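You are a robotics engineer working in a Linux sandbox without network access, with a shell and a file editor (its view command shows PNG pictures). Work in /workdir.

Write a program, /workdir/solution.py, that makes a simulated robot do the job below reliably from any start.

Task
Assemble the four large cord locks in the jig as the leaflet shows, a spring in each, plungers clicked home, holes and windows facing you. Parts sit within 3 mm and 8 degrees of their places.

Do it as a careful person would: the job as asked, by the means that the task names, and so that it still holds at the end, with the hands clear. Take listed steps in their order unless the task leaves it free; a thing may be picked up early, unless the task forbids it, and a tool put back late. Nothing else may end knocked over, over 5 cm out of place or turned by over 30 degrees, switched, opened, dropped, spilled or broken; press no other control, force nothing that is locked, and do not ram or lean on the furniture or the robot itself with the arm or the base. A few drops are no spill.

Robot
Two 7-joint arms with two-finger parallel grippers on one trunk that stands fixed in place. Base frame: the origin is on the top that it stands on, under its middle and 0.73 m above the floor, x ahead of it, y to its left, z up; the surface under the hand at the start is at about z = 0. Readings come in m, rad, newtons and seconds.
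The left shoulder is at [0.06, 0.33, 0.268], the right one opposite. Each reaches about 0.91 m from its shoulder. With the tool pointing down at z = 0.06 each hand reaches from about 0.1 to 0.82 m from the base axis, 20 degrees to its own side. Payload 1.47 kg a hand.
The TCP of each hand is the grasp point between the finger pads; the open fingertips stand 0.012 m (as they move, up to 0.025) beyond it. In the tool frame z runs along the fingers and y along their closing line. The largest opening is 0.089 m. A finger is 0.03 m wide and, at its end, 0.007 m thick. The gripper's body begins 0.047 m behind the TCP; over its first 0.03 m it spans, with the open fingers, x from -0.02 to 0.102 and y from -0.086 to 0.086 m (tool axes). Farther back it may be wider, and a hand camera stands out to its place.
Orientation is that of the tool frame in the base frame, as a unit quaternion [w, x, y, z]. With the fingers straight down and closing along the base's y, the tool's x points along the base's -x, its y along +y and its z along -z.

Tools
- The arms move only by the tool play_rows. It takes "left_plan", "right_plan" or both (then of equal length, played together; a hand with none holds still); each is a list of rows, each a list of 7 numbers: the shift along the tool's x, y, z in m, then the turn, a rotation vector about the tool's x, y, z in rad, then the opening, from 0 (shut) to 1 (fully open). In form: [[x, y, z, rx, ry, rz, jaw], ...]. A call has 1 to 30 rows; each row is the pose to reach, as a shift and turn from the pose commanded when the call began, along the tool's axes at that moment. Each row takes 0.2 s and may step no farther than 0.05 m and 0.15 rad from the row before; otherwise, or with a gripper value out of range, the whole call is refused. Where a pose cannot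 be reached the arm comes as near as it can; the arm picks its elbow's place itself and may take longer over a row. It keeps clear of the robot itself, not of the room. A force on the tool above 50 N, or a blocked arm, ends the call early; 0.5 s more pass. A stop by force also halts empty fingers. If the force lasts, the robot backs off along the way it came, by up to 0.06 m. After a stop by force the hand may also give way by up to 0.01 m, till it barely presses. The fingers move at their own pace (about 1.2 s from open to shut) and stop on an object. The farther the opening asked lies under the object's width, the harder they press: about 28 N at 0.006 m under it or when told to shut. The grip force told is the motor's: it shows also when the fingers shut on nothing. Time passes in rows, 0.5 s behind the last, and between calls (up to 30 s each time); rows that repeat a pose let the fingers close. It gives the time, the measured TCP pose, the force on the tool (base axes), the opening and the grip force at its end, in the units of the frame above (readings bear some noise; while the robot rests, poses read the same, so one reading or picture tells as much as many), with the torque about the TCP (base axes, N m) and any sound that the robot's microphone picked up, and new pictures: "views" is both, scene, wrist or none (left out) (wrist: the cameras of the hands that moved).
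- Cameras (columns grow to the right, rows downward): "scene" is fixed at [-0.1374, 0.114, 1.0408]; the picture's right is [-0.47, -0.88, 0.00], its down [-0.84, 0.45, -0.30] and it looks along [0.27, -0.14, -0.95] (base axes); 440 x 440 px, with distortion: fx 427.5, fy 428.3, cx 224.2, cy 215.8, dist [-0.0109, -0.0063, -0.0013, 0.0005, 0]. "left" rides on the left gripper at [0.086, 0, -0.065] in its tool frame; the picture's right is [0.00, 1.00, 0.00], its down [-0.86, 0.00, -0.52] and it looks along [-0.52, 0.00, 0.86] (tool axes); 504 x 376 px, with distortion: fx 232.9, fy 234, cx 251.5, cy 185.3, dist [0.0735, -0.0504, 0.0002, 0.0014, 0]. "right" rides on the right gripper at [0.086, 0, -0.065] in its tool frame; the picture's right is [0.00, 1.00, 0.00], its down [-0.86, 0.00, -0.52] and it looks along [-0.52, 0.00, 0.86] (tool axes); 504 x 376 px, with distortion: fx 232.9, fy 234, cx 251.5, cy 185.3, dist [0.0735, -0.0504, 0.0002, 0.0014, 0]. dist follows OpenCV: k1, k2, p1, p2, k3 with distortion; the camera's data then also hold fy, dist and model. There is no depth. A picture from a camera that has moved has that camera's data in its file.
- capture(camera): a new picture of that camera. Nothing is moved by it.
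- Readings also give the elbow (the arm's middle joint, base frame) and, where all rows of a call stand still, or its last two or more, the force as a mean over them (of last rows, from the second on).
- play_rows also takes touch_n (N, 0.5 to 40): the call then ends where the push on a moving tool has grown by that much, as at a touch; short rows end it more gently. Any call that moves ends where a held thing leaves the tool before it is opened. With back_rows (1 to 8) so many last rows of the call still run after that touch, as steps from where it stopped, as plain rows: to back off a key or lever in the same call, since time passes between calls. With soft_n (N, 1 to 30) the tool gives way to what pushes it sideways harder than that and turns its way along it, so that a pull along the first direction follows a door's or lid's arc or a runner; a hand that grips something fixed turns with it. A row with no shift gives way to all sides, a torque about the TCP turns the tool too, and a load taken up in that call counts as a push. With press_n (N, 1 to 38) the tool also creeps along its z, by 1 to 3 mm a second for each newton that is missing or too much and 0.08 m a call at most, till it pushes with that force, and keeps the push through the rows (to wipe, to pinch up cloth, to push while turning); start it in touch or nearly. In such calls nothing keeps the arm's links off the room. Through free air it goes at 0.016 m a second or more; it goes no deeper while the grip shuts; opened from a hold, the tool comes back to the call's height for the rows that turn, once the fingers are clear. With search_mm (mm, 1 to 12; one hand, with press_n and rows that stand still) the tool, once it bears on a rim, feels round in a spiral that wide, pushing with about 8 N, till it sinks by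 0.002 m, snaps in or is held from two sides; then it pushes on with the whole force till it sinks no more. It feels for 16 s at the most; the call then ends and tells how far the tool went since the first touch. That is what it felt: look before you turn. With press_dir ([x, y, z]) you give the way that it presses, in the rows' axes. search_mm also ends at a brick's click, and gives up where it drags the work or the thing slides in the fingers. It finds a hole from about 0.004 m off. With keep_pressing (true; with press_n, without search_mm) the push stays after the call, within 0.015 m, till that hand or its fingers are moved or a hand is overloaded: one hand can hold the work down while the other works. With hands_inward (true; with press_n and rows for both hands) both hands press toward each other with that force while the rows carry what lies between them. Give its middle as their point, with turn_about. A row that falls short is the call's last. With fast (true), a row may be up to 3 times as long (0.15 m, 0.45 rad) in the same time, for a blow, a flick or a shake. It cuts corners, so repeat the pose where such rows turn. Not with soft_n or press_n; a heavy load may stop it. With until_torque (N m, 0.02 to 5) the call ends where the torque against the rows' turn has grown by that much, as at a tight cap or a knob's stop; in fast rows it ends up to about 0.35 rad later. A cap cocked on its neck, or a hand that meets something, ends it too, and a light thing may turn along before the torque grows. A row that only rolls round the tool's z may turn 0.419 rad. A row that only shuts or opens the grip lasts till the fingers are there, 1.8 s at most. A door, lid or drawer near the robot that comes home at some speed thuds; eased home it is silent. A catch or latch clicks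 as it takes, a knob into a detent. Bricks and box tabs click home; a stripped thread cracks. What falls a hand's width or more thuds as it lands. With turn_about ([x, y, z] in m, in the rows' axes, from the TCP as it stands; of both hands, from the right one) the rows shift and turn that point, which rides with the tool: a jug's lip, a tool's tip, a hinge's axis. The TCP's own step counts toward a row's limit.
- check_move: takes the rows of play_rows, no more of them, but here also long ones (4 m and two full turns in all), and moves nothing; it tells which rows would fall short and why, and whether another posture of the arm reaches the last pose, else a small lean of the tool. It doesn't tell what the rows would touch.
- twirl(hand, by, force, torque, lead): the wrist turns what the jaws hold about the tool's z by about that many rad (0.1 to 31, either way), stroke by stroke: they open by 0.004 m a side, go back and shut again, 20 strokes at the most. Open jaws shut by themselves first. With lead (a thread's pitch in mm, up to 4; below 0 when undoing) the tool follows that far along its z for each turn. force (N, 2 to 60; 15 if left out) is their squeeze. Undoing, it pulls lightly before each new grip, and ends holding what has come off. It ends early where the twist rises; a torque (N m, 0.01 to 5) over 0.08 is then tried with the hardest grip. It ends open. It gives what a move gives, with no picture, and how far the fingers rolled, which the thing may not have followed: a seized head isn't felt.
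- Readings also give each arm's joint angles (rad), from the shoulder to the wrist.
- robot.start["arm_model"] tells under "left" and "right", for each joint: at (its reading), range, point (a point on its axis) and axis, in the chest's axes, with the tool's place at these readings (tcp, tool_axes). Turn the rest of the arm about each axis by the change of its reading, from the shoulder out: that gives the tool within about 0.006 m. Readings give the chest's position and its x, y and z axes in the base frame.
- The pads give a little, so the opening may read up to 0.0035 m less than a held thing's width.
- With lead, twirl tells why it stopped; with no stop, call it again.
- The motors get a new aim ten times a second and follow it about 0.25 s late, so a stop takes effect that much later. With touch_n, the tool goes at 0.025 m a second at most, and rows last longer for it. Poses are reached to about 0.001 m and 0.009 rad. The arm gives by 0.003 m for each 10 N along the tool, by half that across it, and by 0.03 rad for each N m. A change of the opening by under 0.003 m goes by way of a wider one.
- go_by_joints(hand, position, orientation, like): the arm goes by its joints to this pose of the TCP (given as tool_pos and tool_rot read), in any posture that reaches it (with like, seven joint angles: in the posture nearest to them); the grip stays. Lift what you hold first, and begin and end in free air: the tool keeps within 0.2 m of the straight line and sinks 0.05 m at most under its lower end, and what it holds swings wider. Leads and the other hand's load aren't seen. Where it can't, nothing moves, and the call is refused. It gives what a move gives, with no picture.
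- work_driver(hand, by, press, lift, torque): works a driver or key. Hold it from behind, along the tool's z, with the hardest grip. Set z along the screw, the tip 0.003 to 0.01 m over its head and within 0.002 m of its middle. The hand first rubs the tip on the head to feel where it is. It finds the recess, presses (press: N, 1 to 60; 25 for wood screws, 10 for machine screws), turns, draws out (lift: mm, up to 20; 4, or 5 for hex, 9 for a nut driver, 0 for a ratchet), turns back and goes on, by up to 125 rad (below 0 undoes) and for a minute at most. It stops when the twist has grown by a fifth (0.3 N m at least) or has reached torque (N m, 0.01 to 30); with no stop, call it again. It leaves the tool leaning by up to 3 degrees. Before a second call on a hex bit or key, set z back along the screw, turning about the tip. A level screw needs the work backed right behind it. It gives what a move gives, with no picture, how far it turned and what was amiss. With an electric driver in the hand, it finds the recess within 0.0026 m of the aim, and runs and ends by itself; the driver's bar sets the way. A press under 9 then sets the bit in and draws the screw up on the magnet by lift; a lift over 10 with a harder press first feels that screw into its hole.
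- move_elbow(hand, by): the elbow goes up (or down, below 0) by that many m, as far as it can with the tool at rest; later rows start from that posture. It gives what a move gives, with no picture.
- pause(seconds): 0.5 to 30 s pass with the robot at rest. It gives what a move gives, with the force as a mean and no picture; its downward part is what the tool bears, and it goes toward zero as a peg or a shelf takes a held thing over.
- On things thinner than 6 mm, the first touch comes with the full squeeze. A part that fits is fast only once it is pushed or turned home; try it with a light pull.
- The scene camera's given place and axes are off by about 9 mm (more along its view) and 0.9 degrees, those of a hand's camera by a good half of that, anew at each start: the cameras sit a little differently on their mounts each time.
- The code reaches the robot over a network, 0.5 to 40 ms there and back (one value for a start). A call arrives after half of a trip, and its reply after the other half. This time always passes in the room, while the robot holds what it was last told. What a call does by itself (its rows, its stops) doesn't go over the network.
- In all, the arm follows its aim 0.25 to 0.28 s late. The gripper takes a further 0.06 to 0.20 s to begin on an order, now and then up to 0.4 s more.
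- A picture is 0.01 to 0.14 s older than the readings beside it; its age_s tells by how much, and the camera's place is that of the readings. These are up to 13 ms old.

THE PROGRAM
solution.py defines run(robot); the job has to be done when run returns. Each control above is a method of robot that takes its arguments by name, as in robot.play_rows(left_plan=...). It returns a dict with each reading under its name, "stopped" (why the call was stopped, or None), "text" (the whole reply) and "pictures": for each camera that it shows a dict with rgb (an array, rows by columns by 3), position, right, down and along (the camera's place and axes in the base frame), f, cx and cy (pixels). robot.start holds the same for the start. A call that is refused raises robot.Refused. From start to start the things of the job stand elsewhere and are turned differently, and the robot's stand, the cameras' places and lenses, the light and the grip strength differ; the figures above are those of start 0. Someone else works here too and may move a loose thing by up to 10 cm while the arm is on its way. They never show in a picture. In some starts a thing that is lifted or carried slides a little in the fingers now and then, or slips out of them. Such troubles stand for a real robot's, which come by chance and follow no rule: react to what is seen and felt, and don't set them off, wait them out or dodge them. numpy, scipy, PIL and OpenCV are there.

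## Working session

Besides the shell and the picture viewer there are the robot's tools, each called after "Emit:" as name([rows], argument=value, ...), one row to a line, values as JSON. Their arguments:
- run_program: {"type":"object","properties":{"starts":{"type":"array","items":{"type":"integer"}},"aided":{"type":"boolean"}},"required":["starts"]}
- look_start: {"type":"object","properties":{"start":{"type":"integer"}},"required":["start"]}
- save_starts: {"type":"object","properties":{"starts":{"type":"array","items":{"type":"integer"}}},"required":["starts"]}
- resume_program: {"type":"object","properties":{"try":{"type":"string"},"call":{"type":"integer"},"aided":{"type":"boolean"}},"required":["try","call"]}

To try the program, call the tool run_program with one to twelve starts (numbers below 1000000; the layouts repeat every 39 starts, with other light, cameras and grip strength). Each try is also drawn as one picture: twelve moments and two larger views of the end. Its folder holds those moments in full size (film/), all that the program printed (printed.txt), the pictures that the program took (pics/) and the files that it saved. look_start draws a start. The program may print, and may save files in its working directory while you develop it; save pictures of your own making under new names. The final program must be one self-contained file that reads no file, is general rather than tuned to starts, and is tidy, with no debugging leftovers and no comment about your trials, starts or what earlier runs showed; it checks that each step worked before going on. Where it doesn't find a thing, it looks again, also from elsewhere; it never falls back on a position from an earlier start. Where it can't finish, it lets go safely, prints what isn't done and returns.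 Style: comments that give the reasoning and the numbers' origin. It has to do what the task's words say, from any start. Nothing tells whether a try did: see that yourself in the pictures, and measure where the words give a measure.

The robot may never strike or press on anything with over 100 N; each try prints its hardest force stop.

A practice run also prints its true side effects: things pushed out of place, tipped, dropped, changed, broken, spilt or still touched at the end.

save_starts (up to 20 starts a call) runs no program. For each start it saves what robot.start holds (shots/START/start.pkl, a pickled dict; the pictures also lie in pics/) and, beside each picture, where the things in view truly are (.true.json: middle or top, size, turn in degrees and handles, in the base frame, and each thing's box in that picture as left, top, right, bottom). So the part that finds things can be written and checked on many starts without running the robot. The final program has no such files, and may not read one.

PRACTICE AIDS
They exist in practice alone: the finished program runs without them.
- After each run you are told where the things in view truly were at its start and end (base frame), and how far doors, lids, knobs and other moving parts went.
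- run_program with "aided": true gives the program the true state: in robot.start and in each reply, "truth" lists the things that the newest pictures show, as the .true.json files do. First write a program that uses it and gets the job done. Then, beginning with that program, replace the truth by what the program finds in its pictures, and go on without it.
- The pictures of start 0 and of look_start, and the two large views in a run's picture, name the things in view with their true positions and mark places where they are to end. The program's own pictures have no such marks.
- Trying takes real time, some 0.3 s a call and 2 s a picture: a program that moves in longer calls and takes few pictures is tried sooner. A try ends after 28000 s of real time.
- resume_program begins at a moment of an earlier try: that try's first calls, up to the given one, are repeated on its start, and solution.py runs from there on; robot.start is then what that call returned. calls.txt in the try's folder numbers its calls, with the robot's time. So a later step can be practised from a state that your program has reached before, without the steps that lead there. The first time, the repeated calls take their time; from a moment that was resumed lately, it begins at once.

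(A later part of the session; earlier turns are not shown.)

Emit:
run_program(starts=[42,44,46,48], aided=true)

```text
start 42: the program ran to its end; ended at 473 s after 177 calls; force stops 1, the hardest at 50 N; side effects: none; picture: runs/017_start42/film.png
truly, at the start (base frame, m): large lock shell middle [0.451, 0.58, 0.011], turned -152.0 degrees; lock spring middle [0.235, 0.413, 0.007], turned -124.0 degrees; large lock shell middle [0.376, 0.73, 0.011], turned -111.0 degrees; lock spring middle [0.243, 0.194, 0.007], turned -56.0 degrees; large lock shell middle [0.454, 0.644, 0.011], turned 76.0 degrees; lock spring middle [0.283, 0.472, 0.007], turned -145.0 degrees; large lock shell middle [0.232, 0.504, 0.011], turned -166.0 degrees; large lock plunger middle [0.353, 0.381, 0.01], turned -77.0 degrees; large lock plunger middle [0.399, 0.062, 0.01], turned -77.0 degrees; large lock plunger middle [0.328, 0.172, 0.01], turned -136.0 degrees; large lock plunger middle [0.343, 0.249, 0.01], turned 85.0 degrees; yellow buckle body middle [0.344, 0.03, 0.006], turned -104.0 degrees; black buckle body middle [0.344, -0.042, 0.007], turned -82.0 degrees; blue buckle body middle [0.426, -0.043, 0.006], turned -84.0 degrees; green buckle body middle [0.263, 0.033, 0.006], turned -95.0 degrees; red buckle body middle [0.253, -0.042, 0.006], turned -80.0 degrees
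truly, at the end (base frame, m): large lock shell middle [0.315, 0.496, 0.026], turned 88.0 degrees; lock spring middle [0.31, 0.473, 0.027], turned -86.0 degrees; large lock shell middle [0.315, 0.346, 0.026], turned -91.0 degrees; lock spring middle [0.315, 0.496, 0.024], turned -106.0 degrees; large lock shell middle [0.316, 0.395, 0.026], turned -91.0 degrees; lock spring middle [0.283, 0.472, 0.007], turned -145.0 degrees; large lock shell middle [0.316, 0.444, 0.026], turned 90.0 degrees; lock spring middle [0.312, 0.493, 0.038], turned 155.0 degrees; large lock plunger middle [0.353, 0.381, 0.01], turned -77.0 degrees; large lock plunger middle [0.399, 0.062, 0.01], turned -77.0 degrees; large lock plunger middle [0.328, 0.172, 0.01], turned -136.0 degrees; large lock plunger middle [0.343, 0.249, 0.01], turned 85.0 degrees; spring block middle [0.41, 0.42, 0.006], turned -90.0 degrees; cord lock leaflet middle [0.607, 0.415, 0.133], turned -89.0 degrees; stock carton middle [0.635, 0.697, 0.021], turned -88.0 degrees; stock carton middle [0.635, 0.697, 0.105], turned -89.0 degrees
date_map blpl12 bepl8 bepl16 blpl11
162 [560+4.5] drop_spring/fetch/find/look_somewhere_new t427 l 16 [286.1 239.9 111.1] [129.7  -0. ] o 0.0889 g 0.1 F [-0.8, -0.9, -0.5] 
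     #57  
       update_map bepl8 blpl13 blpl14 bepl17 ssp-2
164 [566+3.4] drop_spring/fetch/find/look_somewhere_new t431 l 11 [215.5 400.8 110.4] [130.5  -0.2] o 0.0889 g 0.1 F [0.4, 0.1, -0.2] 
     #58  
       update_map bepl8 blpl13 blpl14 bepl17 ssp-2 ssp2
166 [572+3.8] drop_spring/fetch/find/study/go_close t436 l 18 [273.4 442.5  85.7] [-94.4  27.2] o 0.0375 g 0.0 F [-0.7, -0.1, -0.5] 
167 [575+4.4] drop_spring/fetch/find/study/go_close t440 l 17 [304.  452.3  59.6] [-40.4  38.1] o 0.0375 g 0.1 F [-0.6, 0.8, 0.4] 
     #59 spring [0.283, 0.472, 0.007] y35 t0; shell [0.316, 0.444, 0.026] y-90 t0 
       update_map bepl8 blpl13 blpl14 bepl17 ssp-2 ssp3
       add seen steel spring [283.7 471.3   7. ] b0.1 -> steel spring [283.7 471.3   7. ] b50.0 hs0.00
169 [583+4.7] drop_spring/fetch/find/study/go_close t447 l 25 [268.7 446.3  83.7] [167.6  16.6] o 0.0375 g 0.1 F [-0.5, 0.3, 0.0] 
170 [587+5.5] drop_spring/fetch/find/study/go_close t453 l 25 [249.5 432.1  54.5] [50.1 -0.1] o 0.0375 g 0.0 F [0.4, -0.6, 0.1] 
     #60 spring [0.283, 0.472, 0.007] y35 t0 
       add seen steel spring [286.5 472.4   3.5] b-3.0 axis[0.71 0.71 0.  ] -> steel spring [284.8 470.7   5.2] b50.0 hs0.00
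setback: the steel spring cannot be gripped where it is
171 [594+2.2] recover/lift/straight t456 l 6 [250.4 432.2  80. ] [50.1 -0.1] o 0.0375 g 0.2 F [0.3, 0.3, 1.2] 
172 [596+1.9] recover/lift/straight t458 r 6 [ 286.2 -555.3  329.5] [-90.2   0.2] o 0.0886 g 0.2 F [-0.2, 0.4, 1.0] 
174 [599+3.5] drop_spring/fetch/find/study/go_close t461 l 12 [258.1 426.2  55.5] [59.5 -0.1] o 0.0375 g 0.0 F [0.0, 0.2, 0.1] 
     #61 spring [0.283, 0.472, 0.007] y35 t0 
       update_map bepl8 blpl13 blpl14 bepl17 ssp-2 ssp52
       add seen steel spring [284.5 471.3   7. ] b-2.7 -> steel spring [284.5 471.3   7. ] b50.0 hs0.00
176 [604+4.7] drop_spring/fetch/find/study/go_close t467 l 25 [277.6 449.4  81.6] [-149.6   22.2] o 0.0375 g 0.1 F [-0.1, -0.3, -0.6] 
177 [609+5.5] drop_spring/fetch/find/study/go_close t473 l 24 [304.3 453.   60.3] [-40.6  38.2] o 0.0375 g 0.2 F [1.0, 0.0, 0.5] 
     #62 spring [0.283, 0.472, 0.007] y35 t0; shell [0.316, 0.444, 0.026] y-90 t0 
       add seen steel spring [283.9 471.4   7. ] b0.5 -> steel spring [284.3 471.1   7. ] b50.0 hs0.00
setback: the steel spring cannot be gripped where it is

start 44: the program ran to its end; ended at 414 s after 160 calls; force stops 0; side effects: none; picture: runs/017_start44/film.png
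truly, at the start (base frame, m): large lock shell middle [0.267, 0.258, 0.011], turned 37.0 degrees; lock spring middle [0.365, 0.325, 0.007], turned -102.0 degrees; large lock shell middle [0.415, 0.138, 0.011], turned 58.0 degrees; lock spring middle [0.218, 0.205, 0.007], turned 24.0 degrees; large lock shell middle [0.201, 0.104, 0.011], turned 101.0 degrees; large lock shell middle [0.108, 0.072, 0.011], turned -100.0 degrees; large lock plunger middle [0.227, -0.002, 0.01], turned -22.0 degrees; large lock plunger middle [0.367, -0.072, 0.01], turned 62.0 degrees; large lock plunger middle [0.21, -0.118, 0.01], turned -9.0 degrees; large lock plunger middle [0.36, -0.03, 0.01], turned -152.0 degrees; cord lock leaflet middle [0.554, 0.07, 0.133], turned -90.0 degrees; stock carton middle [0.585, 0.353, 0.147], turned -85.0 degrees; spring block middle [0.36, 0.07, 0.006], turned -90.0 degrees; stock carton middle [0.585, 0.347, 0.105], turned -89.0 degrees; cord spool middle [0.575, -0.2, 0.038], turned -160.0 degrees; stock carton middle [0.585, 0.353, 0.063], turned -93.0 degrees
truly, at the end (base frame, m): large lock shell middle [0.265, 0.044, 0.026], turned 90.0 degrees; lock spring middle [0.336, 0.194, 0.003], turned 134.0 degrees; large lock shell middle [0.265, -0.006, 0.026], turned -90.0 degrees; large lock shell middle [0.266, 0.144, 0.026], turned 91.0 degrees; lock spring middle [0.266, 0.144, 0.024], turned 47.0 degrees; large lock shell middle [0.265, 0.094, 0.026], turned -90.0 degrees; large lock plunger middle [0.227, -0.002, 0.01], turned -22.0 degrees; large lock plunger middle [0.367, -0.072, 0.01], turned 62.0 degrees; large lock plunger middle [0.21, -0.118, 0.01], turned -9.0 degrees; large lock plunger middle [0.36, -0.03, 0.01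], turned -152.0 degrees; spring block middle [0.36, 0.07, 0.006], turned -90.0 degrees; cord lock leaflet middle [0.554, 0.07, 0.133], turned -90.0 degrees; stock carton middle [0.585, 0.347, 0.021], turned -88.0 degrees; stock carton middle [0.585, 0.353, 0.063], turned -93.0 degrees; stock carton middle [0.585, 0.347, 0.105], turned -89.0 degrees; stock carton middle [0.585, 0.353, 0.147], turned -85.0 degrees
[337.  192.7   3.5] b6.9 axis[0.71 0.71 0.  ] -> steel spring [337.  192.7   3.5] b50.0 axis[0.71 0.71 0.  ] hs0.00
148 [481+6.4] drop_spring/fetch/find/study/go_close t382 l 29 [318.2 210.6  59.4] [138.5  38. ] o 0.0375 g 0.1 F [-0.5, -1.2, -0.3] 
     #51 spring [0.336, 0.194, 0.003] y-46 t90 
       add seen steel spring [337.6 192.6   3.5] b6.5 axis[0.71 0.71 0.  ] -> steel spring [337.2 192.9   3.5] b50.0 axis[0.71 0.71 0.  ] hs0.00
setback: the steel spring cannot be gripped where it is
149 [489+2.6] recover/lift/straight t386 l 6 [332.6 197.1  85.3] [138.5  38. ] o 0.0375 g 0.1 F [0.8, 0.1, -0.7] 
150 [491+1.6] recover/lift/straight t387 r 6 [ 285.8 -558.3  330.5] [-89.8  -0.1] o 0.0887 g 0.1 F [0.6, -0.9, 0.1] 
152 [493+3.8] drop_spring/fetch/find/study/go_close t391 l 13 [324.9 215.   60.2] [120.7  38.2] o 0.0375 g 0.1 F [-0.3, -0.4, 1.4] 
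     #52 spring [0.336, 0.194, 0.003] y-46 t90 
       update_map blpl8 blpl12 bepl8 blpl-4 bepl10 ssp52 ssp1
       add seen steel spring [336.7 192.8   3.5] b5.2 axis[0.71 0.71 0.  ] -> steel spring [336.7 192.8   3.5] b50.0 axis[0.71 0.71 0.  ] hs0.00
154 [499+6.1] drop_spring/fetch/find/study/go_close t398 l 28 [317.1 177.8  59.6] [-140.8   38. ] o 0.0375 g 0.1 F [0.3, 0.2, -0.3] 
     #53 spring [0.336, 0.194, 0.003] y-46 t90 
       add seen steel spring [336.4 192.7   3.5] b5.1 axis[0.71 0.71 0.  ] -> steel spring [336.6 192.8   3.5] b50.0 axis[0.71 0.71 0.  ] hs0.00
setback: the steel spring cannot be gripped where it is
155 [507+2.7] recover/lift/straight t401 l 6 [332.1 190.2  85.1] [-140.8   38. ] o 0.0375 g 0.0 F [-0.5, 0.2, 0.7] 
156 [510+1.5] recover/lift/straight t403 r 6 [ 285.8 -558.3  330.5] [-89.8  -0.1] o 0.0887 g 0.1 F [0.7, 0.9, 0.2] 
158 [512+3.9] drop_spring/fetch/find/study/go_close t406 l 14 [322.7 172.1  59. ] [-119.6   38. ] o 0.0375 g 0.0 F [0.1, -0.6, 0.5] 
     #54 spring [0.336, 0.194, 0.003] y-46 t90 
       update_map blpl8 blpl12 bepl8 blpl-4 bepl10 ssp-3 ssp52
       add seen steel spring [336.8 192.5   3.5] b5.8 axis[0.71 0.71 0.  ] -> steel spring [336.8 192.5   3.5] b50.0 axis[0.71 0.71 0.  ] hs0.00
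160 [518+6.0] drop_spring/fetch/find/study/go_close t414 l 29 [317.7 209.6  59.5] [139.3  37.9] o 0.0375 g 0.1 F [-0.2, -0.8, 0.3] 
     #55 spring [0.336, 0.194, 0.003] y-46 t90 
       add seen steel spring [337.1 193.    3.5] b6.3 axis[0.71 0.71 0.  ] -> steel spring [337.1 192.9   3.5] b50.0 axis[0.71 0.71 0.  ] hs0.00
setback: the steel spring cannot be gripped where it is

start 46: the program ran to its end; ended at 508 s after 232 calls; force stops 0; side effects: none; picture: runs/017_start46/film.png
truly, at the start (base frame, m): large lock shell middle [0.313, 0.67, 0.011], turned -15.0 degrees; lock spring middle [0.398, 0.554, 0.007], turned -68.0 degrees; large lock shell middle [0.297, 0.175, 0.011], turned -58.0 degrees; lock spring middle [0.246, 0.564, 0.007], turned 124.0 degrees; large lock shell middle [0.384, 0.642, 0.011], turned -136.0 degrees; lock spring middle [0.407, 0.28, 0.007], turned 24.0 degrees; large lock shell middle [0.217, 0.4, 0.011], turned -71.0 degrees; lock spring middle [0.261, 0.342, 0.007], turned -109.0 degrees; large lock plunger middle [0.32, 0.125, 0.01], turned 141.0 degrees; large lock plunger middle [0.446, 0.24, 0.01], turned 33.0 degrees; large lock plunger middle [0.458, 0.478, 0.01], turned -103.0 degrees; large lock plunger middle [0.16, 0.208, 0.01], turned -67.0 degrees; cord spool middle [0.605, -0.055, 0.038], turned -52.0 degrees; blue buckle body middle [0.426, -0.093, 0.006], turned -84.0 degrees; yellow buckle body middle [0.344, -0.02, 0.006], turned -104.0 degrees; cord spool middle [0.625, 0.1, 0.038], turned -160.0 degrees
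truly, at the end (base frame, m): large lock shell middle [0.316, 0.344, 0.026], turned -87.0 degrees; large lock shell middle [0.314, 0.294, 0.026], turned -90.0 degrees; large lock shell middle [0.316, 0.445, 0.026], turned 90.0 degrees; large lock shell middle [0.315, 0.394, 0.026], turned -89.0 degrees; large lock plunger middle [0.316, 0.344, 0.037], turned 92.0 degrees; large lock plunger middle [0.314, 0.294, 0.037], turned 88.0 degrees; large lock plunger middle [0.316, 0.445, 0.037], turned 90.0 degrees; large lock plunger middle [0.315, 0.394, 0.037], turned -89.0 degrees; spring block middle [0.41, 0.37, 0.006], turned -90.0 degrees; cord lock leaflet middle [0.599, 0.374, 0.133], turned -89.0 degrees
.0887 g 0.1 F [0.9, -0.9, 0.0] 
     #63 shell [0.315, 0.295, 0.026] y-90 t0 
       update_map bepl3
217 [629+4.8] click_plunger/fetch/find/study/go_close t477 l 21 [444.7 209.6  60.1] [-90.1  37.8] o 0.0434 g 0.0 F [0.2, -0.3, 0.5] 
     #64 plunger [0.446, 0.24, 0.01] y33 t0 
       update_map bepl12
       add seen beige plunger [447.1 238.4   9.5] b10.0 -> beige plunger [447.1 238.4   9.5] b50.0 y33.5 hs0.75
219 [636+3.2] click_plunger/fetch/find/study/go_close t482 l 19 [409.1 244.1  83.2] [-125.2   -0.1] o 0.0434 g 0.0 F [0.1, 0.3, -0.8] 
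220 [639+4.4] click_plunger/fetch/find/study/go_close t486 l 19 [414.7 247.3  55.5] [163.4   0.1] o 0.0434 g 0.0 F [-0.2, -0.8, 0.2] 
     #65 plunger [0.446, 0.24, 0.01] y33 t0 
       add seen beige plunger [447.3 240.3   9.5] b6.4 -> beige plunger [447.1 240.2   9.5] b50.0 y35.3 hs0.75
222 [644+4.3] click_plunger/fetch/pick t492 l 21 [445.3 239.1  56.4] [125.2   0. ] o 0.0217 g 0.0 F [0.5, -0.6, 0.1] 
     #66 plunger [0.446, 0.24, 0.01] y33 t0 
       add seen beige plunger [447.2 240.3   9.5] b9.1 -> beige plunger [447.2 240.2   9.5] b50.0 y34.9 hs0.75
223 [649+1.4] click_plunger/fetch/pick/close_on/straight t493 l 4 [445.1 239.9  36.8] [125.2   0. ] o 0.0217 g 0.0 F [-0.2, -1.3, -0.3] 
224 [650+1.1] click_plunger/fetch/pick/close_on/set_jaw t494 l 1 [445.2 240.   36.8] [125.2   0. ] o 0.0147 g 9.8 F [0.8, -0.4, 0.8] 
226 [652+7.7] click_plunger/bring_over t500 l 24 [314.2 292.8  78.1] [-179.9    0.1] o 0.0147 g 10.6 F [0.3, 0.9, -0.1] 
     #67 shell [0.315, 0.295, 0.026] y-90 t0 tool[-0.5 -1.7 52.3]; spring [0.314, 0.296, 0.024] y-48 t0 tool[-1.5 -2.7 54.3]; plunger [0.314, 0.293, 0.051] y88 t0 tool[-1.5  0.1 27.3] held[ 0.   0.  27.2]
227 [660+1.6] click_plunger/straight t501 l 2 [314.3 293.5  69.3] [-179.9   -0. ] o 0.0147 g 10.3 F [-0.5, 0.3, -0.2] 
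228 [661+2.0] click_plunger/straight t502 l 2 [314.8 294.1  64.1] [-179.9   -0. ] o 0.0147 g 10.3 F [0.6, 0.1, 1.7] {'stopped': 'stopped in row 2 (left hand): the force on the tool changed by as much as was asked; the c', 'heard': 'snap'}
229 [663+1.4] click_plunger/let_go/set_jaw t503 l 1 [314.6 294.3  63.9] [-179.9   -0.1] o 0.0227 g 0.1 F [-0.4, 0.7, -1.3] 
230 [664+2.5] click_plunger/lift/straight t505 l 6 [314.1 295.1  80.7] [-179.9   -0.1] o 0.0362 g 0.1 F [-0.4, 0.3, 1.1] 
     #68 shell [0.314, 0.294, 0.026] y-90 t0; plunger [0.314, 0.294, 0.037] y88 t0 
232 [667+2.9] park t508 l 15 [283.2 556.9 328.6] [-179.9   -0.2] o 0.0362 g 0.3 F [1.1, 0.4, 0.3]

start 48: the program ran to its end; ended at 537 s after 221 calls; force stops 0; side effects: none; picture: runs/017_start48/film.png
truly, at the start (base frame, m): large lock shell middle [0.191, 0.511, 0.011], turned 149.0 degrees; large lock shell middle [0.344, 0.522, 0.011], turned 129.0 degrees; large lock shell middle [0.336, 0.435, 0.011], turned 83.0 degrees; lock spring middle [0.421, 0.064, 0.007], turned -22.0 degrees; large lock shell middle [0.27, 0.487, 0.011], turned 172.0 degrees; lock spring middle [0.421, 0.014, 0.007], turned -98.0 degrees; large lock plunger middle [0.382, -0.077, 0.01], turned -22.0 degrees; large lock plunger middle [0.205, 0.35, 0.01], turned -53.0 degrees; large lock plunger middle [0.466, 0.289, 0.01], turned 64.0 degrees; large lock plunger middle [0.48, -0.083, 0.01], turned -49.0 degrees; stock carton middle [0.635, 0.503, 0.147], turned -85.0 degrees; stock carton middle [0.635, 0.497, 0.105], turned -89.0 degrees; stock carton middle [0.635, 0.503, 0.063], turned -93.0 degrees; spring block middle [0.41, 0.22, 0.006], turned -90.0 degrees; cord lock leaflet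 middle [0.604, 0.22, 0.133], turned -90.0 degrees; stock carton middle [0.635, 0.497, 0.021], turned -88.0 degrees
truly, at the end (base frame, m): large lock shell middle [0.314, 0.196, 0.026], turned 88.0 degrees; large lock shell middle [0.314, 0.145, 0.026], turned 91.0 degrees; large lock shell middle [0.316, 0.296, 0.026], turned 93.0 degrees; large lock shell middle [0.315, 0.244, 0.026], turned 90.0 degrees; large lock plunger middle [0.314, 0.196, 0.037], turned 90.0 degrees; large lock plunger middle [0.315, 0.244, 0.037], turned -91.0 degrees; large lock plunger middle [0.316, 0.295, 0.037], turned -91.0 degrees; large lock plunger middle [0.314, 0.145, 0.037], turned 88.0 degrees; stock carton middle [0.635, 0.503, 0.147], turned -85.0 degrees; buckle leaflet middle [0.604, -0.48, 0.133], turned -90.0 degrees; stock carton middle [0.635, 0.497, 0.105], turned -89.0 degrees; stock carton middle [0.635, 0.503, 0.063], turned -93.0 degrees
 0.0365 g 0.0 F [0.6, 0.2, -1.3] 
     #69 shell [0.314, 0.196, 0.026] y88 t0; plunger [0.314, 0.196, 0.037] y-90 t0 
206 [642+4.7] click_plunger/fetch/find/study/go_close t504 l 22 [478.5 -52.4  59.9] [89.8 37.8] o 0.0444 g 0.0 F [-0.7, 0.2, 0.3] 
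     #70 plunger [0.48, -0.083, 0.01] y-49 t0 
       update_map ssp-2 ssp-3 bepl12
       add seen beige plunger [478.9 -81.5   9.5] b9.7 -> beige plunger [478.9 -81.5   9.5] b50.0 y-45.9 hs0.53
208 [648+5.2] click_plunger/fetch/find/study/go_close t511 l 27 [509.1 -80.1  58.5] [ 4.2 37.8] o 0.0444 g 0.0 F [0.9, -0.1, -0.1] 
     #71 plunger [0.48, -0.083, 0.01] y-49 t0 
       add seen beige plunger [480.6 -82.1   9.5] b7.7 -> beige plunger [479.  -82.1   9.5] b50.0 y-46.6 hs0.55
210 [655+5.0] click_plunger/fetch/pick t517 l 23 [478.6 -82.   54.9] [43.2 -0.1] o 0.0223 g 0.0 F [0.2, 0.4, 0.1] 
     #72 plunger [0.48, -0.083, 0.01] y-49 t0 
       add seen beige plunger [479.7 -82.1   9.5] b2.8 -> beige plunger [479.3 -82.2   9.5] b50.0 y-46.6 hs0.65
211 [660+1.6] click_plunger/fetch/pick/close_on/straight t519 l 4 [480.2 -83.3  35.9] [43.2 -0.1] o 0.0223 g 0.0 F [-0.1, 0.6, -0.1] 
212 [662+1.5] click_plunger/fetch/pick/close_on/set_jaw t520 l 1 [480.3 -83.3  36. ] [43.2 -0.1] o 0.0145 g 15.2 F [-0.2, 0.6, 0.2] 
214 [664+5.6] click_plunger/bring_over t524 l 17 [387.4  59.3  91.8] [124.8  -0.3] o 0.0145 g 14.7 F [1.0, -1.0, 0.3] 
215 [669+6.3] click_plunger/bring_over t528 l 17 [314.2 143.7  76.7] [179.5  -0. ] o 0.0145 g 15.6 F [0.5, 0.5, -1.3] 
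     #73 shell [0.315, 0.145, 0.026] y-89 t0 tool[ 1.5 -0.8 50.8]; spring [0.315, 0.145, 0.024] y80 t0 tool[ 1.5 -0.8 52.8]; plunger [0.314, 0.144, 0.05] y88 t0 tool[ 0.5  0.2 26.8] held[-0.8  0.  26.4]
216 [675+1.5] click_plunger/straight t529 l 2 [314.9 145.5  67.3] [179.5   0. ] o 0.0145 g 14.8 F [0.2, -0.4, 0.0] 
217 [677+2.1] click_plunger/straight t530 l 2 [316.2 144.4  63.4] [179.5   0. ] o 0.0145 g 15.2 F [0.0, -0.4, 0.9] {'stopped': 'stopped in row 2 (left hand): the force on the tool changed by as much as was asked; the c', 'heard': 'snap'}
218 [679+1.4] click_plunger/let_go/set_jaw t531 l 1 [314.7 144.8  63. ] [179.5   0. ] o 0.0225 g 0.0 F [0.0, -0.2, -0.4] 
219 [680+2.5] click_plunger/lift/straight t533 l 6 [314.5 144.3  78.9] [179.5   0. ] o 0.0365 g 0.1 F [-0.4, -0.4, 0.5] 
     #74 shell [0.314, 0.145, 0.026] y-89 t0; plunger [0.314, 0.145, 0.037] y88 t0 
221 [683+3.3] park t537 l 18 [283.7 556.7 328.3] [-179.7   -0.1] o 0.0365 g 0.0 F [-0.2, -0.8, 0.4]
```

```bash
cd /workdir; grep -n "setback\|stopped\|heard\|NOT SEEN" runs/017_start42/printed.txt | cut -c1-250; echo; grep -n "setback\|stopped\|heard\|NOT SEEN" runs/017_start44/printed.txt | cut -c1-250; echo;  grep -n "setback\|stopped\|heard\|NOT SEEN" runs/017_start4[68]/printed.txt | cut -c1-220
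```

```text
74:56 [223+1.5] seat_shell/let_go/set_jaw t156 l 1 [313.1 394.6  48.5] [179.1   0. ] o 0.0363 g 0.1 F [-0.4, 0.4, 0.8] {'stopped': 'stopped in row 1 (left hand): the force on the tool passed its limit at 50 N (the readings'}
108:setback: the steel spring slipped out of the fingers
126:setback: the steel spring slipped out of the fingers
138:setback: the steel spring cannot be gripped where it is
149:setback: the steel spring cannot be gripped where it is
159:       add NOT SEEN
190:137 [485+2.0] drop_spring/straight t367 l 3 [314.7 495.2  62.8] [-179.9   -0. ] o 0.0069 g 18.8 F [-0.6, 0.2, 1.1] {'stopped': 'stopped in row 3 (left hand): the force on the tool changed by as much as was asked; the c'}
220:       add NOT SEEN
239:setback: the steel spring cannot be gripped where it is
250:setback: the steel spring cannot be gripped where it is

29:22 [116+2.2] seat_shell/straight t78 l 3 [264.7 145.3  49.1] [-179.3   -0.1] o 0.0269 g 10.2 F [-0.1, 0.1, 0.3] {'stopped': 'stopped in row 3 (left hand): the force on the tool changed by as much as was asked; the c'}
169:128 [420+5.7] drop_spring/bring_over t330 l 19 [360.1 152.3  93.3] [-106.8    0.2] o 0.0053 g 0.1 F [-0.4, 0.5, 0.5] {'stopped': 'stopped in row 19 (left hand): the held thing left the tool; the commanded pose is now the'}
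170:setback: the steel spring slipped out of the fingers
183:setback: the steel spring cannot be gripped where it is
193:setback: the steel spring cannot be gripped where it is
203:setback: the steel spring cannot be gripped where it is
213:setback: the steel spring cannot be gripped where it is
223:setback: the steel spring cannot be gripped where it is

runs/017_start46/printed.txt:34:26 [134+2.3] seat_shell/straight t89 l 3 [315.6 444.4  49.3] [-178.9    0. ] o 0.0273 g 10.4 F [-1.5, 0.1, 0.3] {'stopped': 'stopped in row 3 (left hand): the force on the tool changed by 
runs/017_start46/printed.txt:62:51 [171+5.2] seat_shell/fetch/set_down/straight t113 l 14 [235.  469.8  31.8] [-159.2   15.2] o 0.0272 g 10.1 F [-0.3, -1.1, 0.1] {'stopped': 'stopped in row 14 (left hand): the force on t
runs/017_start46/printed.txt:92:74 [237+2.5] seat_shell/straight t163 l 3 [315.3 344.1  49.3] [-178.5   -0.3] o 0.0273 g 9.8 F [1.4, -0.7, 1.2] {'stopped': 'stopped in row 3 (left hand): the force on the tool changed by 
runs/017_start46/printed.txt:125:98 [306+2.1] drop_spring/straight t215 l 3 [313.5 443.8  62.4] [180.    0.2] o 0.0069 g 3.7 F [-0.2, 0.4, -0.5] {'stopped': 'stopped in row 3 (left hand): the force on the tool changed by
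runs/017_start46/printed.txt:211:167 [501+1.8] click_plunger/straight t371 l 2 [315.9 445.3  62.5] [180.   -0.2] o 0.0144 g 10.0 F [-0.3, -1.8, 7.6] {'heard': 'snap'}
runs/017_start46/printed.txt:249:197 [579+2.1] click_plunger/straight t434 l 2 [315.3 394.4  64.2] [-179.7   -0.1] o 0.0144 g 10.3 F [0.4, 0.0, 1.5] {'stopped': 'stopped in row 2 (left hand): the force on the tool change
runs/017_start46/printed.txt:268:211 [617+2.2] click_plunger/straight t465 l 2 [315.2 344.6  62.6] [-179.5    0.1] o 0.0143 g 10.5 F [1.0, -0.1, 1.2] {'stopped': 'stopped in row 2 (left hand): the force on the tool chang
runs/017_start46/printed.txt:291:228 [661+2.0] click_plunger/straight t502 l 2 [314.8 294.1  64.1] [-179.9   -0. ] o 0.0147 g 10.3 F [0.6, 0.1, 1.7] {'stopped': 'stopped in row 2 (left hand): the force on the tool change
runs/017_start48/printed.txt:72:53 [201+2.1] seat_shell/straight t149 l 3 [315.3 195.2  49.4] [-179.9   -0.2] o 0.0268 g 15.6 F [1.1, 0.7, 1.6] {'stopped': 'stopped in row 3 (left hand): the force on the tool changed by 
runs/017_start48/printed.txt:129:96 [334+5.0] drop_spring/fetch/set_down/straight t255 l 14 [232.9 177.6  32. ] [90.1 15.1] o 0.007 g 24.6 F [-0.7, -0.8, 0.3] {'stopped': 'stopped in row 14 (left hand): the force on the 
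runs/017_start48/printed.txt:208:158 [514+2.0] click_plunger/straight t398 l 2 [313.9 295.8  64. ] [170.   -0.3] o 0.0141 g 15.1 F [-0.1, -0.9, 0.4] {'stopped': 'stopped in row 2 (left hand): the force on the tool change
runs/017_start48/printed.txt:243:185 [586+2.0] click_plunger/straight t458 l 2 [315.2 243.7  64.4] [178.5   0.1] o 0.0144 g 13.9 F [-0.9, 0.6, 1.6] {'stopped': 'stopped in row 2 (left hand): the force on the tool changed
runs/017_start48/printed.txt:266:202 [636+2.5] click_plunger/straight t496 l 2 [314.  195.2  62.6] [165.8  -0.1] o 0.014 g 16.0 F [-0.1, 0.1, -0.1] {'stopped': 'stopped in row 2 (left hand): the force on the tool changed
runs/017_start48/printed.txt:286:217 [677+2.1] click_plunger/straight t530 l 2 [316.2 144.4  63.4] [179.5   0. ] o 0.0145 g 15.2 F [0.0, -0.4, 0.9] {'stopped': 'stopped in row 2 (left hand): the force on the tool changed
```

```bash
cd /workdir; sed -n '62,138p' runs/017_start42/printed.txt | cut -c1-230; sed -n '175,195p' runs/017_start42/printed.txt | cut -c1-230;  sed -n '118,128p' runs/017_start46/printed.txt | cut -c1-230
```

```text
       update_map blpl-1 blpl11 bepl11 bepl6 ssp2 ssp1 besh7 ssp10 blsh18 ssp-2
       add seen black shell [454.6 643.   11. ] b13.9 -> black shell [454.6 643.   11. ] b50.0 y75.0 hs0.81
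48 [195+2.7] seat_shell/fetch/pick t136 l 17 [445.6 638.3  76.8] [-61.3   0.1] o 0.0365 g 0.1 F [-0.6, 0.0, 0.6] 
49 [197+3.6] seat_shell/fetch/pick t140 l 16 [454.6 643.1  56. ] [-15.3   0.1] o 0.0365 g 0.1 F [0.4, -0.6, 0.1] 
     #17 shell [0.454, 0.644, 0.011] y76 t0 
       add seen black shell [455.6 642.8  11. ] b18.5 -> black shell [455.1 643.   11. ] b50.0 y75.6 hs0.83
50 [202+1.6] seat_shell/fetch/pick/close_on/straight t142 l 5 [455.5 642.8  30.9] [-15.3   0.1] o 0.0365 g 0.1 F [0.8, 0.0, 0.8] 
51 [203+1.7] seat_shell/fetch/pick/close_on/set_jaw t144 l 1 [455.7 642.9  30.9] [-15.1   0.1] o 0.0267 g 10.9 F [0.0, -0.9, -0.2] 
53 [205+7.1] seat_shell/bring_over t149 l 20 [390.6 480.3  90.6] [-111.     0.1] o 0.0267 g 10.2 F [0.1, 0.1, 0.0] 
54 [212+8.2] seat_shell/bring_over t153 l 19 [313.7 396.1  60.3] [179.4   0. ] o 0.0267 g 10.4 F [0.0, 0.9, 0.1] 
     #18 shell [0.315, 0.396, 0.041] y-90 t0 tool[ 0.3 -0.7 19.2] held[ 1.2  0.  20. ]
55 [221+1.8] seat_shell/straight t154 l 3 [314.3 394.8  49.2] [179.4   0. ] o 0.0267 g 10.9 F [0.2, -0.2, 0.9] 
56 [223+1.5] seat_shell/let_go/set_jaw t156 l 1 [313.1 394.6  48.5] [179.1   0. ] o 0.0363 g 0.1 F [-0.4, 0.4, 0.8] {'stopped': 'stopped in row 1 (left hand): the force on the tool passed its limit at 50 N (the readings'}
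57 [224+2.5] seat_shell/lift/straight t158 l 6 [312.5 394.6  80.5] [179.1   0. ] o 0.0363 g 0.1 F [-0.2, -0.1, 0.5] 
     #19 shell [0.316, 0.395, 0.026] y89 t0 
59 [227+4.8] seat_shell/fetch/find/study/go_close t162 l 20 [347.8 716.   57.3] [-150.    37.9] o 0.0586 g 0.1 F [-0.5, -0.1, 0.7] 
     #20 shell [0.376, 0.73, 0.011] y69 t0 
       update_map blpl-1 blpl11 bepl11 bepl6 ssp2 ssp1 ssp10 ssp-2 besh9
       add seen beige shell [374.8 728.4  11. ] b10.0 -> beige shell [374.8 728.4  11. ] b50.0 y66.9 hs0.84
61 [234+5.9] seat_shell/fetch/pick t168 l 24 [373.5 729.6  55. ] [157.   0.] o 0.0363 g 0.0 F [0.4, -0.7, 0.0] 
     #21 shell [0.376, 0.73, 0.011] y69 t0 
       add seen beige shell [375.6 729.7  11. ] b7.3 -> beige shell [376.  729.5  11. ] b50.0 y67.9 hs0.79
62 [241+2.1] seat_shell/fetch/pick/close_on/straight t171 l 5 [374.6 729.3  31. ] [157.   0.] o 0.0363 g 0.1 F [-0.1, 0.1, 0.5] 
63 [243+1.9] seat_shell/fetch/pick/close_on/set_jaw t173 l 1 [374.7 729.   30.7] [157.   0.] o 0.0271 g 10.7 F [0.6, -0.6, 0.2] 
65 [245+6.4] seat_shell/bring_over t177 l 19 [392.5 483.1  93.5] [169.3   0.1] o 0.0271 g 10.1 F [1.6, -0.4, -0.3] 
66 [252+7.1] seat_shell/bring_over t181 l 19 [314.2 345.2  61. ] [179.1   0.1] o 0.0271 g 10.6 F [-0.3, -0.6, 0.0] 
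     #22 shell [0.315, 0.345, 0.042] y-89 t0 tool[ 0.  -0.7 19. ] held[ 0.2  0.  19.8]
67 [259+1.7] seat_shell/straight t183 l 3 [314.9 345.5  49.1] [179.1   0.1] o 0.0271 g 10.7 F [-0.8, 0.2, -0.3] 
68 [261+1.4] seat_shell/let_go/set_jaw t184 l 1 [314.8 345.5  49. ] [179.1   0.1] o 0.0362 g 0.0 F [0.1, -0.3, -0.1] 
69 [262+2.6] seat_shell/lift/straight t186 l 6 [314.7 345.9  79. ] [179.1   0.1] o 0.0362 g 0.1 F [0.6, -1.1, 0.4] 
     #23 shell [0.315, 0.346, 0.026] y89 t0 
71 [265+4.4] drop_spring/fetch/find/study/go_close t190 l 16 [207.4 413.8  59.3] [179.9  38. ] o 0.0362 g 0.1 F [-0.6, -0.3, 0.0] 
     #24 spring [0.235, 0.413, 0.007] y56 t0 
       update_map blpl-1 blpl11 bepl11 bepl6 ssp2 ssp1 ssp-2 ssp11
       add seen steel spring [235.2 412.2   7. ] b5.7 -> steel spring [235.2 412.2   7. ] b50.0 hs0.00
73 [272+8.1] drop_spring/fetch/find/study/go_close t198 l 27 [233.9 439.2  59.5] [90.5 37.8] o 0.0362 g 0.0 F [0.5, 0.1, -0.4] 
     #25 spring [0.235, 0.413, 0.007] y56 t0 
       add seen steel spring [235.2 412.2   7. ] b5.0 -> steel spring [235.2 412.2   7. ] b50.0 hs0.00
75 [282+5.0] drop_spring/fetch/pick t204 l 21 [234.2 412.1  55.6] [90.2  0.2] o 0.0157 g 0.1 F [0.3, 0.2, 0.2] 
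     #26 spring [0.235, 0.413, 0.007] y56 t0 
       add seen steel spring [235.5 412.2   7. ] b5.5 -> steel spring [235.4 412.2   7. ] b50.0 hs0.00
76 [288+1.9] drop_spring/fetch/pick/close_on/straight t206 l 5 [233.6 414.3  31.2] [90.1 -0.2] o 0.0157 g 0.0 F [0.0, -0.5, -0.1] 
77 [290+1.0] drop_spring/fetch/pick/close_on/set_jaw t207 l 1 [233.6 414.4  31.2] [90.1 -0.1] o 0.0067 g 3.3 F [-0.1, 0.4, -0.1] 
79 [291+9.1] drop_spring/bring_over t214 l 29 [313.1 494.2  73.7] [179.7  -0. ] o 0.0065 g 3.2 F [1.1, -0.2, -0.1] 
     #27 shell [0.316, 0.496, 0.026] y89 t0 tool[ 2.3 -2.6 47.5]; spring [0.314, 0.494, 0.05] y-46 t0 tool[ 0.2 -0.5 23.5] held[ 1.   0.  24.7]
80 [300+1.8] drop_spring/straight t215 l 3 [314.9 493.5  62.6] [179.7  -0. ] o 0.0065 g 2.5 F [-0.4, 0.2, 0.6] 
setback: the steel spring slipped out of the fingers
81 [302+2.4] recover/lift/straight t217 l 6 [314.5 495.6  80.5] [179.7  -0. ] o 0.0065 g 3.2 F [0.4, -0.4, -0.4] 
82 [305+2.0] recover/lift/straight t218 r 6 [ 285.7 -557.8  331.1] [-90.2   0.2] o 0.0886 g 0.0 F [0.1, 0.3, -0.3] 
84 [307+5.2] drop_spring/fetch/find/study/go_close t223 l 20 [219.9 207.6  59.7] [150.   37.8] o 0.0371 g 0.1 F [-0.1, -0.7, 0.3] 
     #28 spring [0.243, 0.194, 0.007] y-56 t0 
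       update_map blpl-1 blpl11 bepl11 bepl6 ssp1 ssp-2 ssp7
       add seen steel spring [243.9 192.8   7. ] b4.9 -> steel spring [243.9 192.8   7. ] b50.0 hs0.00
86 [314+6.2] drop_spring/fetch/find/study/go_close t230 l 27 [229.5 169.7  59.1] [-120.3   38.1] o 0.0371 g 0.0 F [0.0, -0.1, -0.3] 
     #29 spring [0.243, 0.194, 0.007] y-56 t0 
       add seen steel spring [244.1 193.2   7. ] b6.2 -> steel spring [243.9 192.8   7. ] b50.0 hs0.00
88 [322+4.9] drop_spring/fetch/pick t236 l 21 [242.2 194.3  56.2] [-120.     0.1] o 0.0155 g 0.0 F [-0.1, -0.8, 0.2] 
     #30 spring [0.243, 0.194, 0.007] y-56 t0 
       add seen steel spring [243.5 193.4   7. ] b4.2 -> steel spring [243.5 193.1   7. ] b50.0 hs0.00
89 [328+1.8] drop_spring/fetch/pick/close_on/straight t238 l 5 [243.4 194.8  32.1] [-120.     0.1] o 0.0155 g 0.0 F [-0.2, -0.7, -0.6] 
90 [330+1.2] drop_spring/fetch/pick/close_on/set_jaw t239 l 1 [243.4 194.8  32. ] [-120.     0.1] o 0.0066 g 3.5 F [0.6, 0.1, -0.2] 
92 [331+5.2] drop_spring/bring_over t243 l 17 [335.2 358.1  94.5] [-156.8    0. ] o 0.0066 g 3.6 F [-0.6, 0.1, 0.1] 
93 [336+6.4] drop_spring/bring_over t247 l 16 [317.2 495.6  73. ] [179.8  -0.2] o 0.0066 g 3.0 F [-0.1, 0.3, 0.2] 
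     #31 shell [0.316, 0.496, 0.026] y89 t0 tool[-2.2 -0.9 46.9]; spring [0.317, 0.496, 0.048] y63 t0 tool[-1.1 -1.  24.9] held[-1.2  0.  24.9]
setback: the steel spring slipped out of the fingers
94 [343+2.3] recover/lift/straight t249 l 6 [315.6 494.9  80.2] [179.8  -0.2] o 0.0066 g 3.6 F [0.2, -0.1, 1.2] 
95 [345+1.9] recover/lift/straight t250 r 6 [ 286.4 -557.   330. ] [-90.2   0.2] o 0.0886 g 0.0 F [0.6, 0.2, 0.2] 
97 [347+6.7] drop_spring/fetch/find/study/go_close t257 l 29 [304.  454.2  58.7] [-40.1  37.9] o 0.0375 g 0.0 F [0.0, 0.2, -0.8] 
     #32 spring [0.283, 0.472, 0.007] y35 t0; shell [0.316, 0.444, 0.026] y-90 t0 
       update_map blpl-1 blpl11 bepl11 bepl6 ssp-2 ssp3
       add seen steel spring [283.7 471.6   7. ] b1.1 -> steel spring [283.7 471.6   7. ] b50.0 hs0.00
98 [356+2.0] drop_spring/fetch/find/study/go_close/can_follow left REFUSED ["(row 13: the arm would meet the robot's body; short by 0.002 m and 0.052 rad; another posture of the arm reach"]
100 [358+4.5] drop_spring/fetch/find/study/go_close t265 l 25 [271.5 443.3  81.8] [168.7  16.2] o 0.0375 g 0.0 F [-0.1, 0.5, 0.6] 
101 [363+5.5] drop_spring/fetch/find/study/go_close t270 l 24 [256.7 427.   54.9] [60.   0.2] o 0.0375 g 0.1 F [0.9, -0.2, 0.2] 
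     #33 spring [0.283, 0.472, 0.007] y35 t0 
       add seen steel spring [282.9 468.9   7. ] b-1.7 -> steel spring [284.1 471.    7. ] b50.0 hs0.00
setback: the steel spring cannot be gripped where it is
127 [448+4.2] drop_spring/fetch/find/study/go_close t340 l 16 [ 74.3 160.2  60.2] [120.2  37.9] o 0.037 g 0.0 F [-0.5, 0.4, -0.2] 
     #43 spring [0.089, 0.137, 0.007] y20 t0 
       update_map blpl11 bepl6 ssp-2 blpl8 bepl13 ssp10
       add seen steel spring [ 88.8 136.3   7. ] b8.4 -> steel spring [ 88.8 136.3   7. ] b50.0 hs0.00
129 [454+7.3] drop_spring/fetch/find/study/go_close t347 l 27 [ 64.7 122.6  59.2] [-150.8   38. ] o 0.037 g 0.0 F [0.1, -0.6, -0.2] 
     #44 spring [0.089, 0.137, 0.007] y20 t0 
       add seen steel spring [ 89.2 135.6   7. ] b6.9 -> steel spring [ 89.2 135.7   7. ] b50.0 hs0.00
131 [463+5.2] drop_spring/fetch/pick t353 l 21 [ 88.6 135.5  54.3] [-149.9   -0. ] o 0.0149 g 0.1 F [0.4, 0.3, -0.1] 
     #45 spring [0.089, 0.137, 0.007] y20 t0 
       add seen steel spring [ 89.2 136.4   7. ] b6.6 -> steel spring [ 89.  136.2   7. ] b50.0 hs0.00
132 [468+1.8] drop_spring/fetch/pick/close_on/straight t355 l 5 [ 88.8 137.1  33.3] [-149.9   -0.1] o 0.0149 g 0.1 F [-0.1, -0.1, -0.2] 
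133 [470+1.4] drop_spring/fetch/pick/close_on/set_jaw t356 l 1 [ 88.7 137.2  33.3] [-149.9   -0.1] o 0.0069 g 18.9 F [1.0, -0.2, 0.3] 
135 [472+6.1] drop_spring/bring_over t361 l 21 [303.9 259.   92.2] [-166.9   -0.1] o 0.0069 g 19.2 F [0.5, 0.3, 0.7] 
136 [478+6.9] drop_spring/bring_over t366 l 21 [315.2 494.3  75.5] [-179.9   -0. ] o 0.0069 g 18.6 F [0.1, 0.7, -0.3] 
     #46 shell [0.316, 0.496, 0.026] y89 t0 tool[-0.1 -2.3 49.7]; spring [0.316, 0.496, 0.024] y74 t0 tool[-0.1 -2.3 51.7]; spring [0.314, 0.494, 0.049] y-22 t1 tool[-2.1 -0.4 26.6] held[-0.5  0.  26.2]
137 [485+2.0] drop_spring/straight t367 l 3 [314.7 495.2  62.8] [-179.9   -0. ] o 0.0069 g 18.8 F [-0.6, 0.2, 1.1] {'stopped': 'stopped in row 3 (left hand): the force on the tool changed by as much as was asked; the c'}
138 [487+2.2] drop_spring/let_go/set_jaw t368 l 1 [314.8 495.   62.5] [179.8   0.1] o 0.015 g 0.1 F [0.3, -0.9, 0.3] 
140 [489+4.8] drop_spring/look_into t373 l 18 [229.2 495.8  43.8] [179.8   0.1] o 0.0888 g 0.1 F [-0.8, 0.8, -0.3] 
     #47 shell [0.315, 0.496, 0.026] y88 t0; spring [0.315, 0.496, 0.024] y74 t0; spring [0.312, 0.493, 0.038] y-25 t22 
141 [494+1.5] recover/lift/straight t374 l 6 [229.4 495.1  67.7] [179.8   0.1] o 0.0888 g 0.1 F [0.3, 0.0, -0.8] 
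142 [496+1.5] recover/lift/straight t376 r 6 [ 285.8 -555.6  330.7] [-90.2   0.2] o 0.0886 g 0.1 F [-0.2, 0.0, 0.6] 
93 [290+4.7] drop_spring/fetch/pick t205 l 20 [260.7 343.   55.8] [169.8   0.1] o 0.0151 g 0.1 F [0.0, -0.3, -0.7] 
     #26 spring [0.261, 0.342, 0.007] y71 t0 
       add seen steel spring [262.3 342.5   7. ] b3.8 -> steel spring [262.4 342.5   7. ] b50.0 hs0.00
94 [296+1.7] drop_spring/fetch/pick/close_on/straight t207 l 5 [260.2 343.8  32.3] [169.8   0.3] o 0.0151 g 0.1 F [-0.2, -0.5, 0.1] 
95 [297+1.4] drop_spring/fetch/pick/close_on/set_jaw t208 l 1 [260.2 343.   32.1] [169.8   0.3] o 0.0069 g 3.6 F [-0.1, 0.0, 0.2] 
97 [299+6.9] drop_spring/bring_over t214 l 23 [314.1 445.   72.9] [-179.9    0.2] o 0.0069 g 4.6 F [-0.3, 0.4, 0.4] 
     #27 shell [0.316, 0.444, 0.026] y-90 t0 tool[ 1.2  1.5 46.8]; spring [0.315, 0.445, 0.048] y81 t1 tool[ 0.2  0.4 24.8] held[ 1.1  0.  24.9]
98 [306+2.1] drop_spring/straight t215 l 3 [313.5 443.8  62.4] [180.    0.2] o 0.0069 g 3.7 F [-0.2, 0.4, -0.5] {'stopped': 'stopped in row 3 (left hand): the force on the tool changed by as much as was asked; the c'}
99 [308+1.8] drop_spring/let_go/set_jaw t216 l 1 [313.5 443.9  62.6] [-180.    0.] o 0.0152 g 0.1 F [-0.2, 0.5, 0.3] 
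101 [310+4.5] drop_spring/look_into t220 l 18 [228.8 445.8  42.6] [-180.     0.1] o 0.0886 g 0.0 F [-0.2, 0.0, -0.6] 
     #28 shell [0.316, 0.444, 0.026] y-90 t0; spring [0.316, 0.445, 0.024] y49 t0 
```

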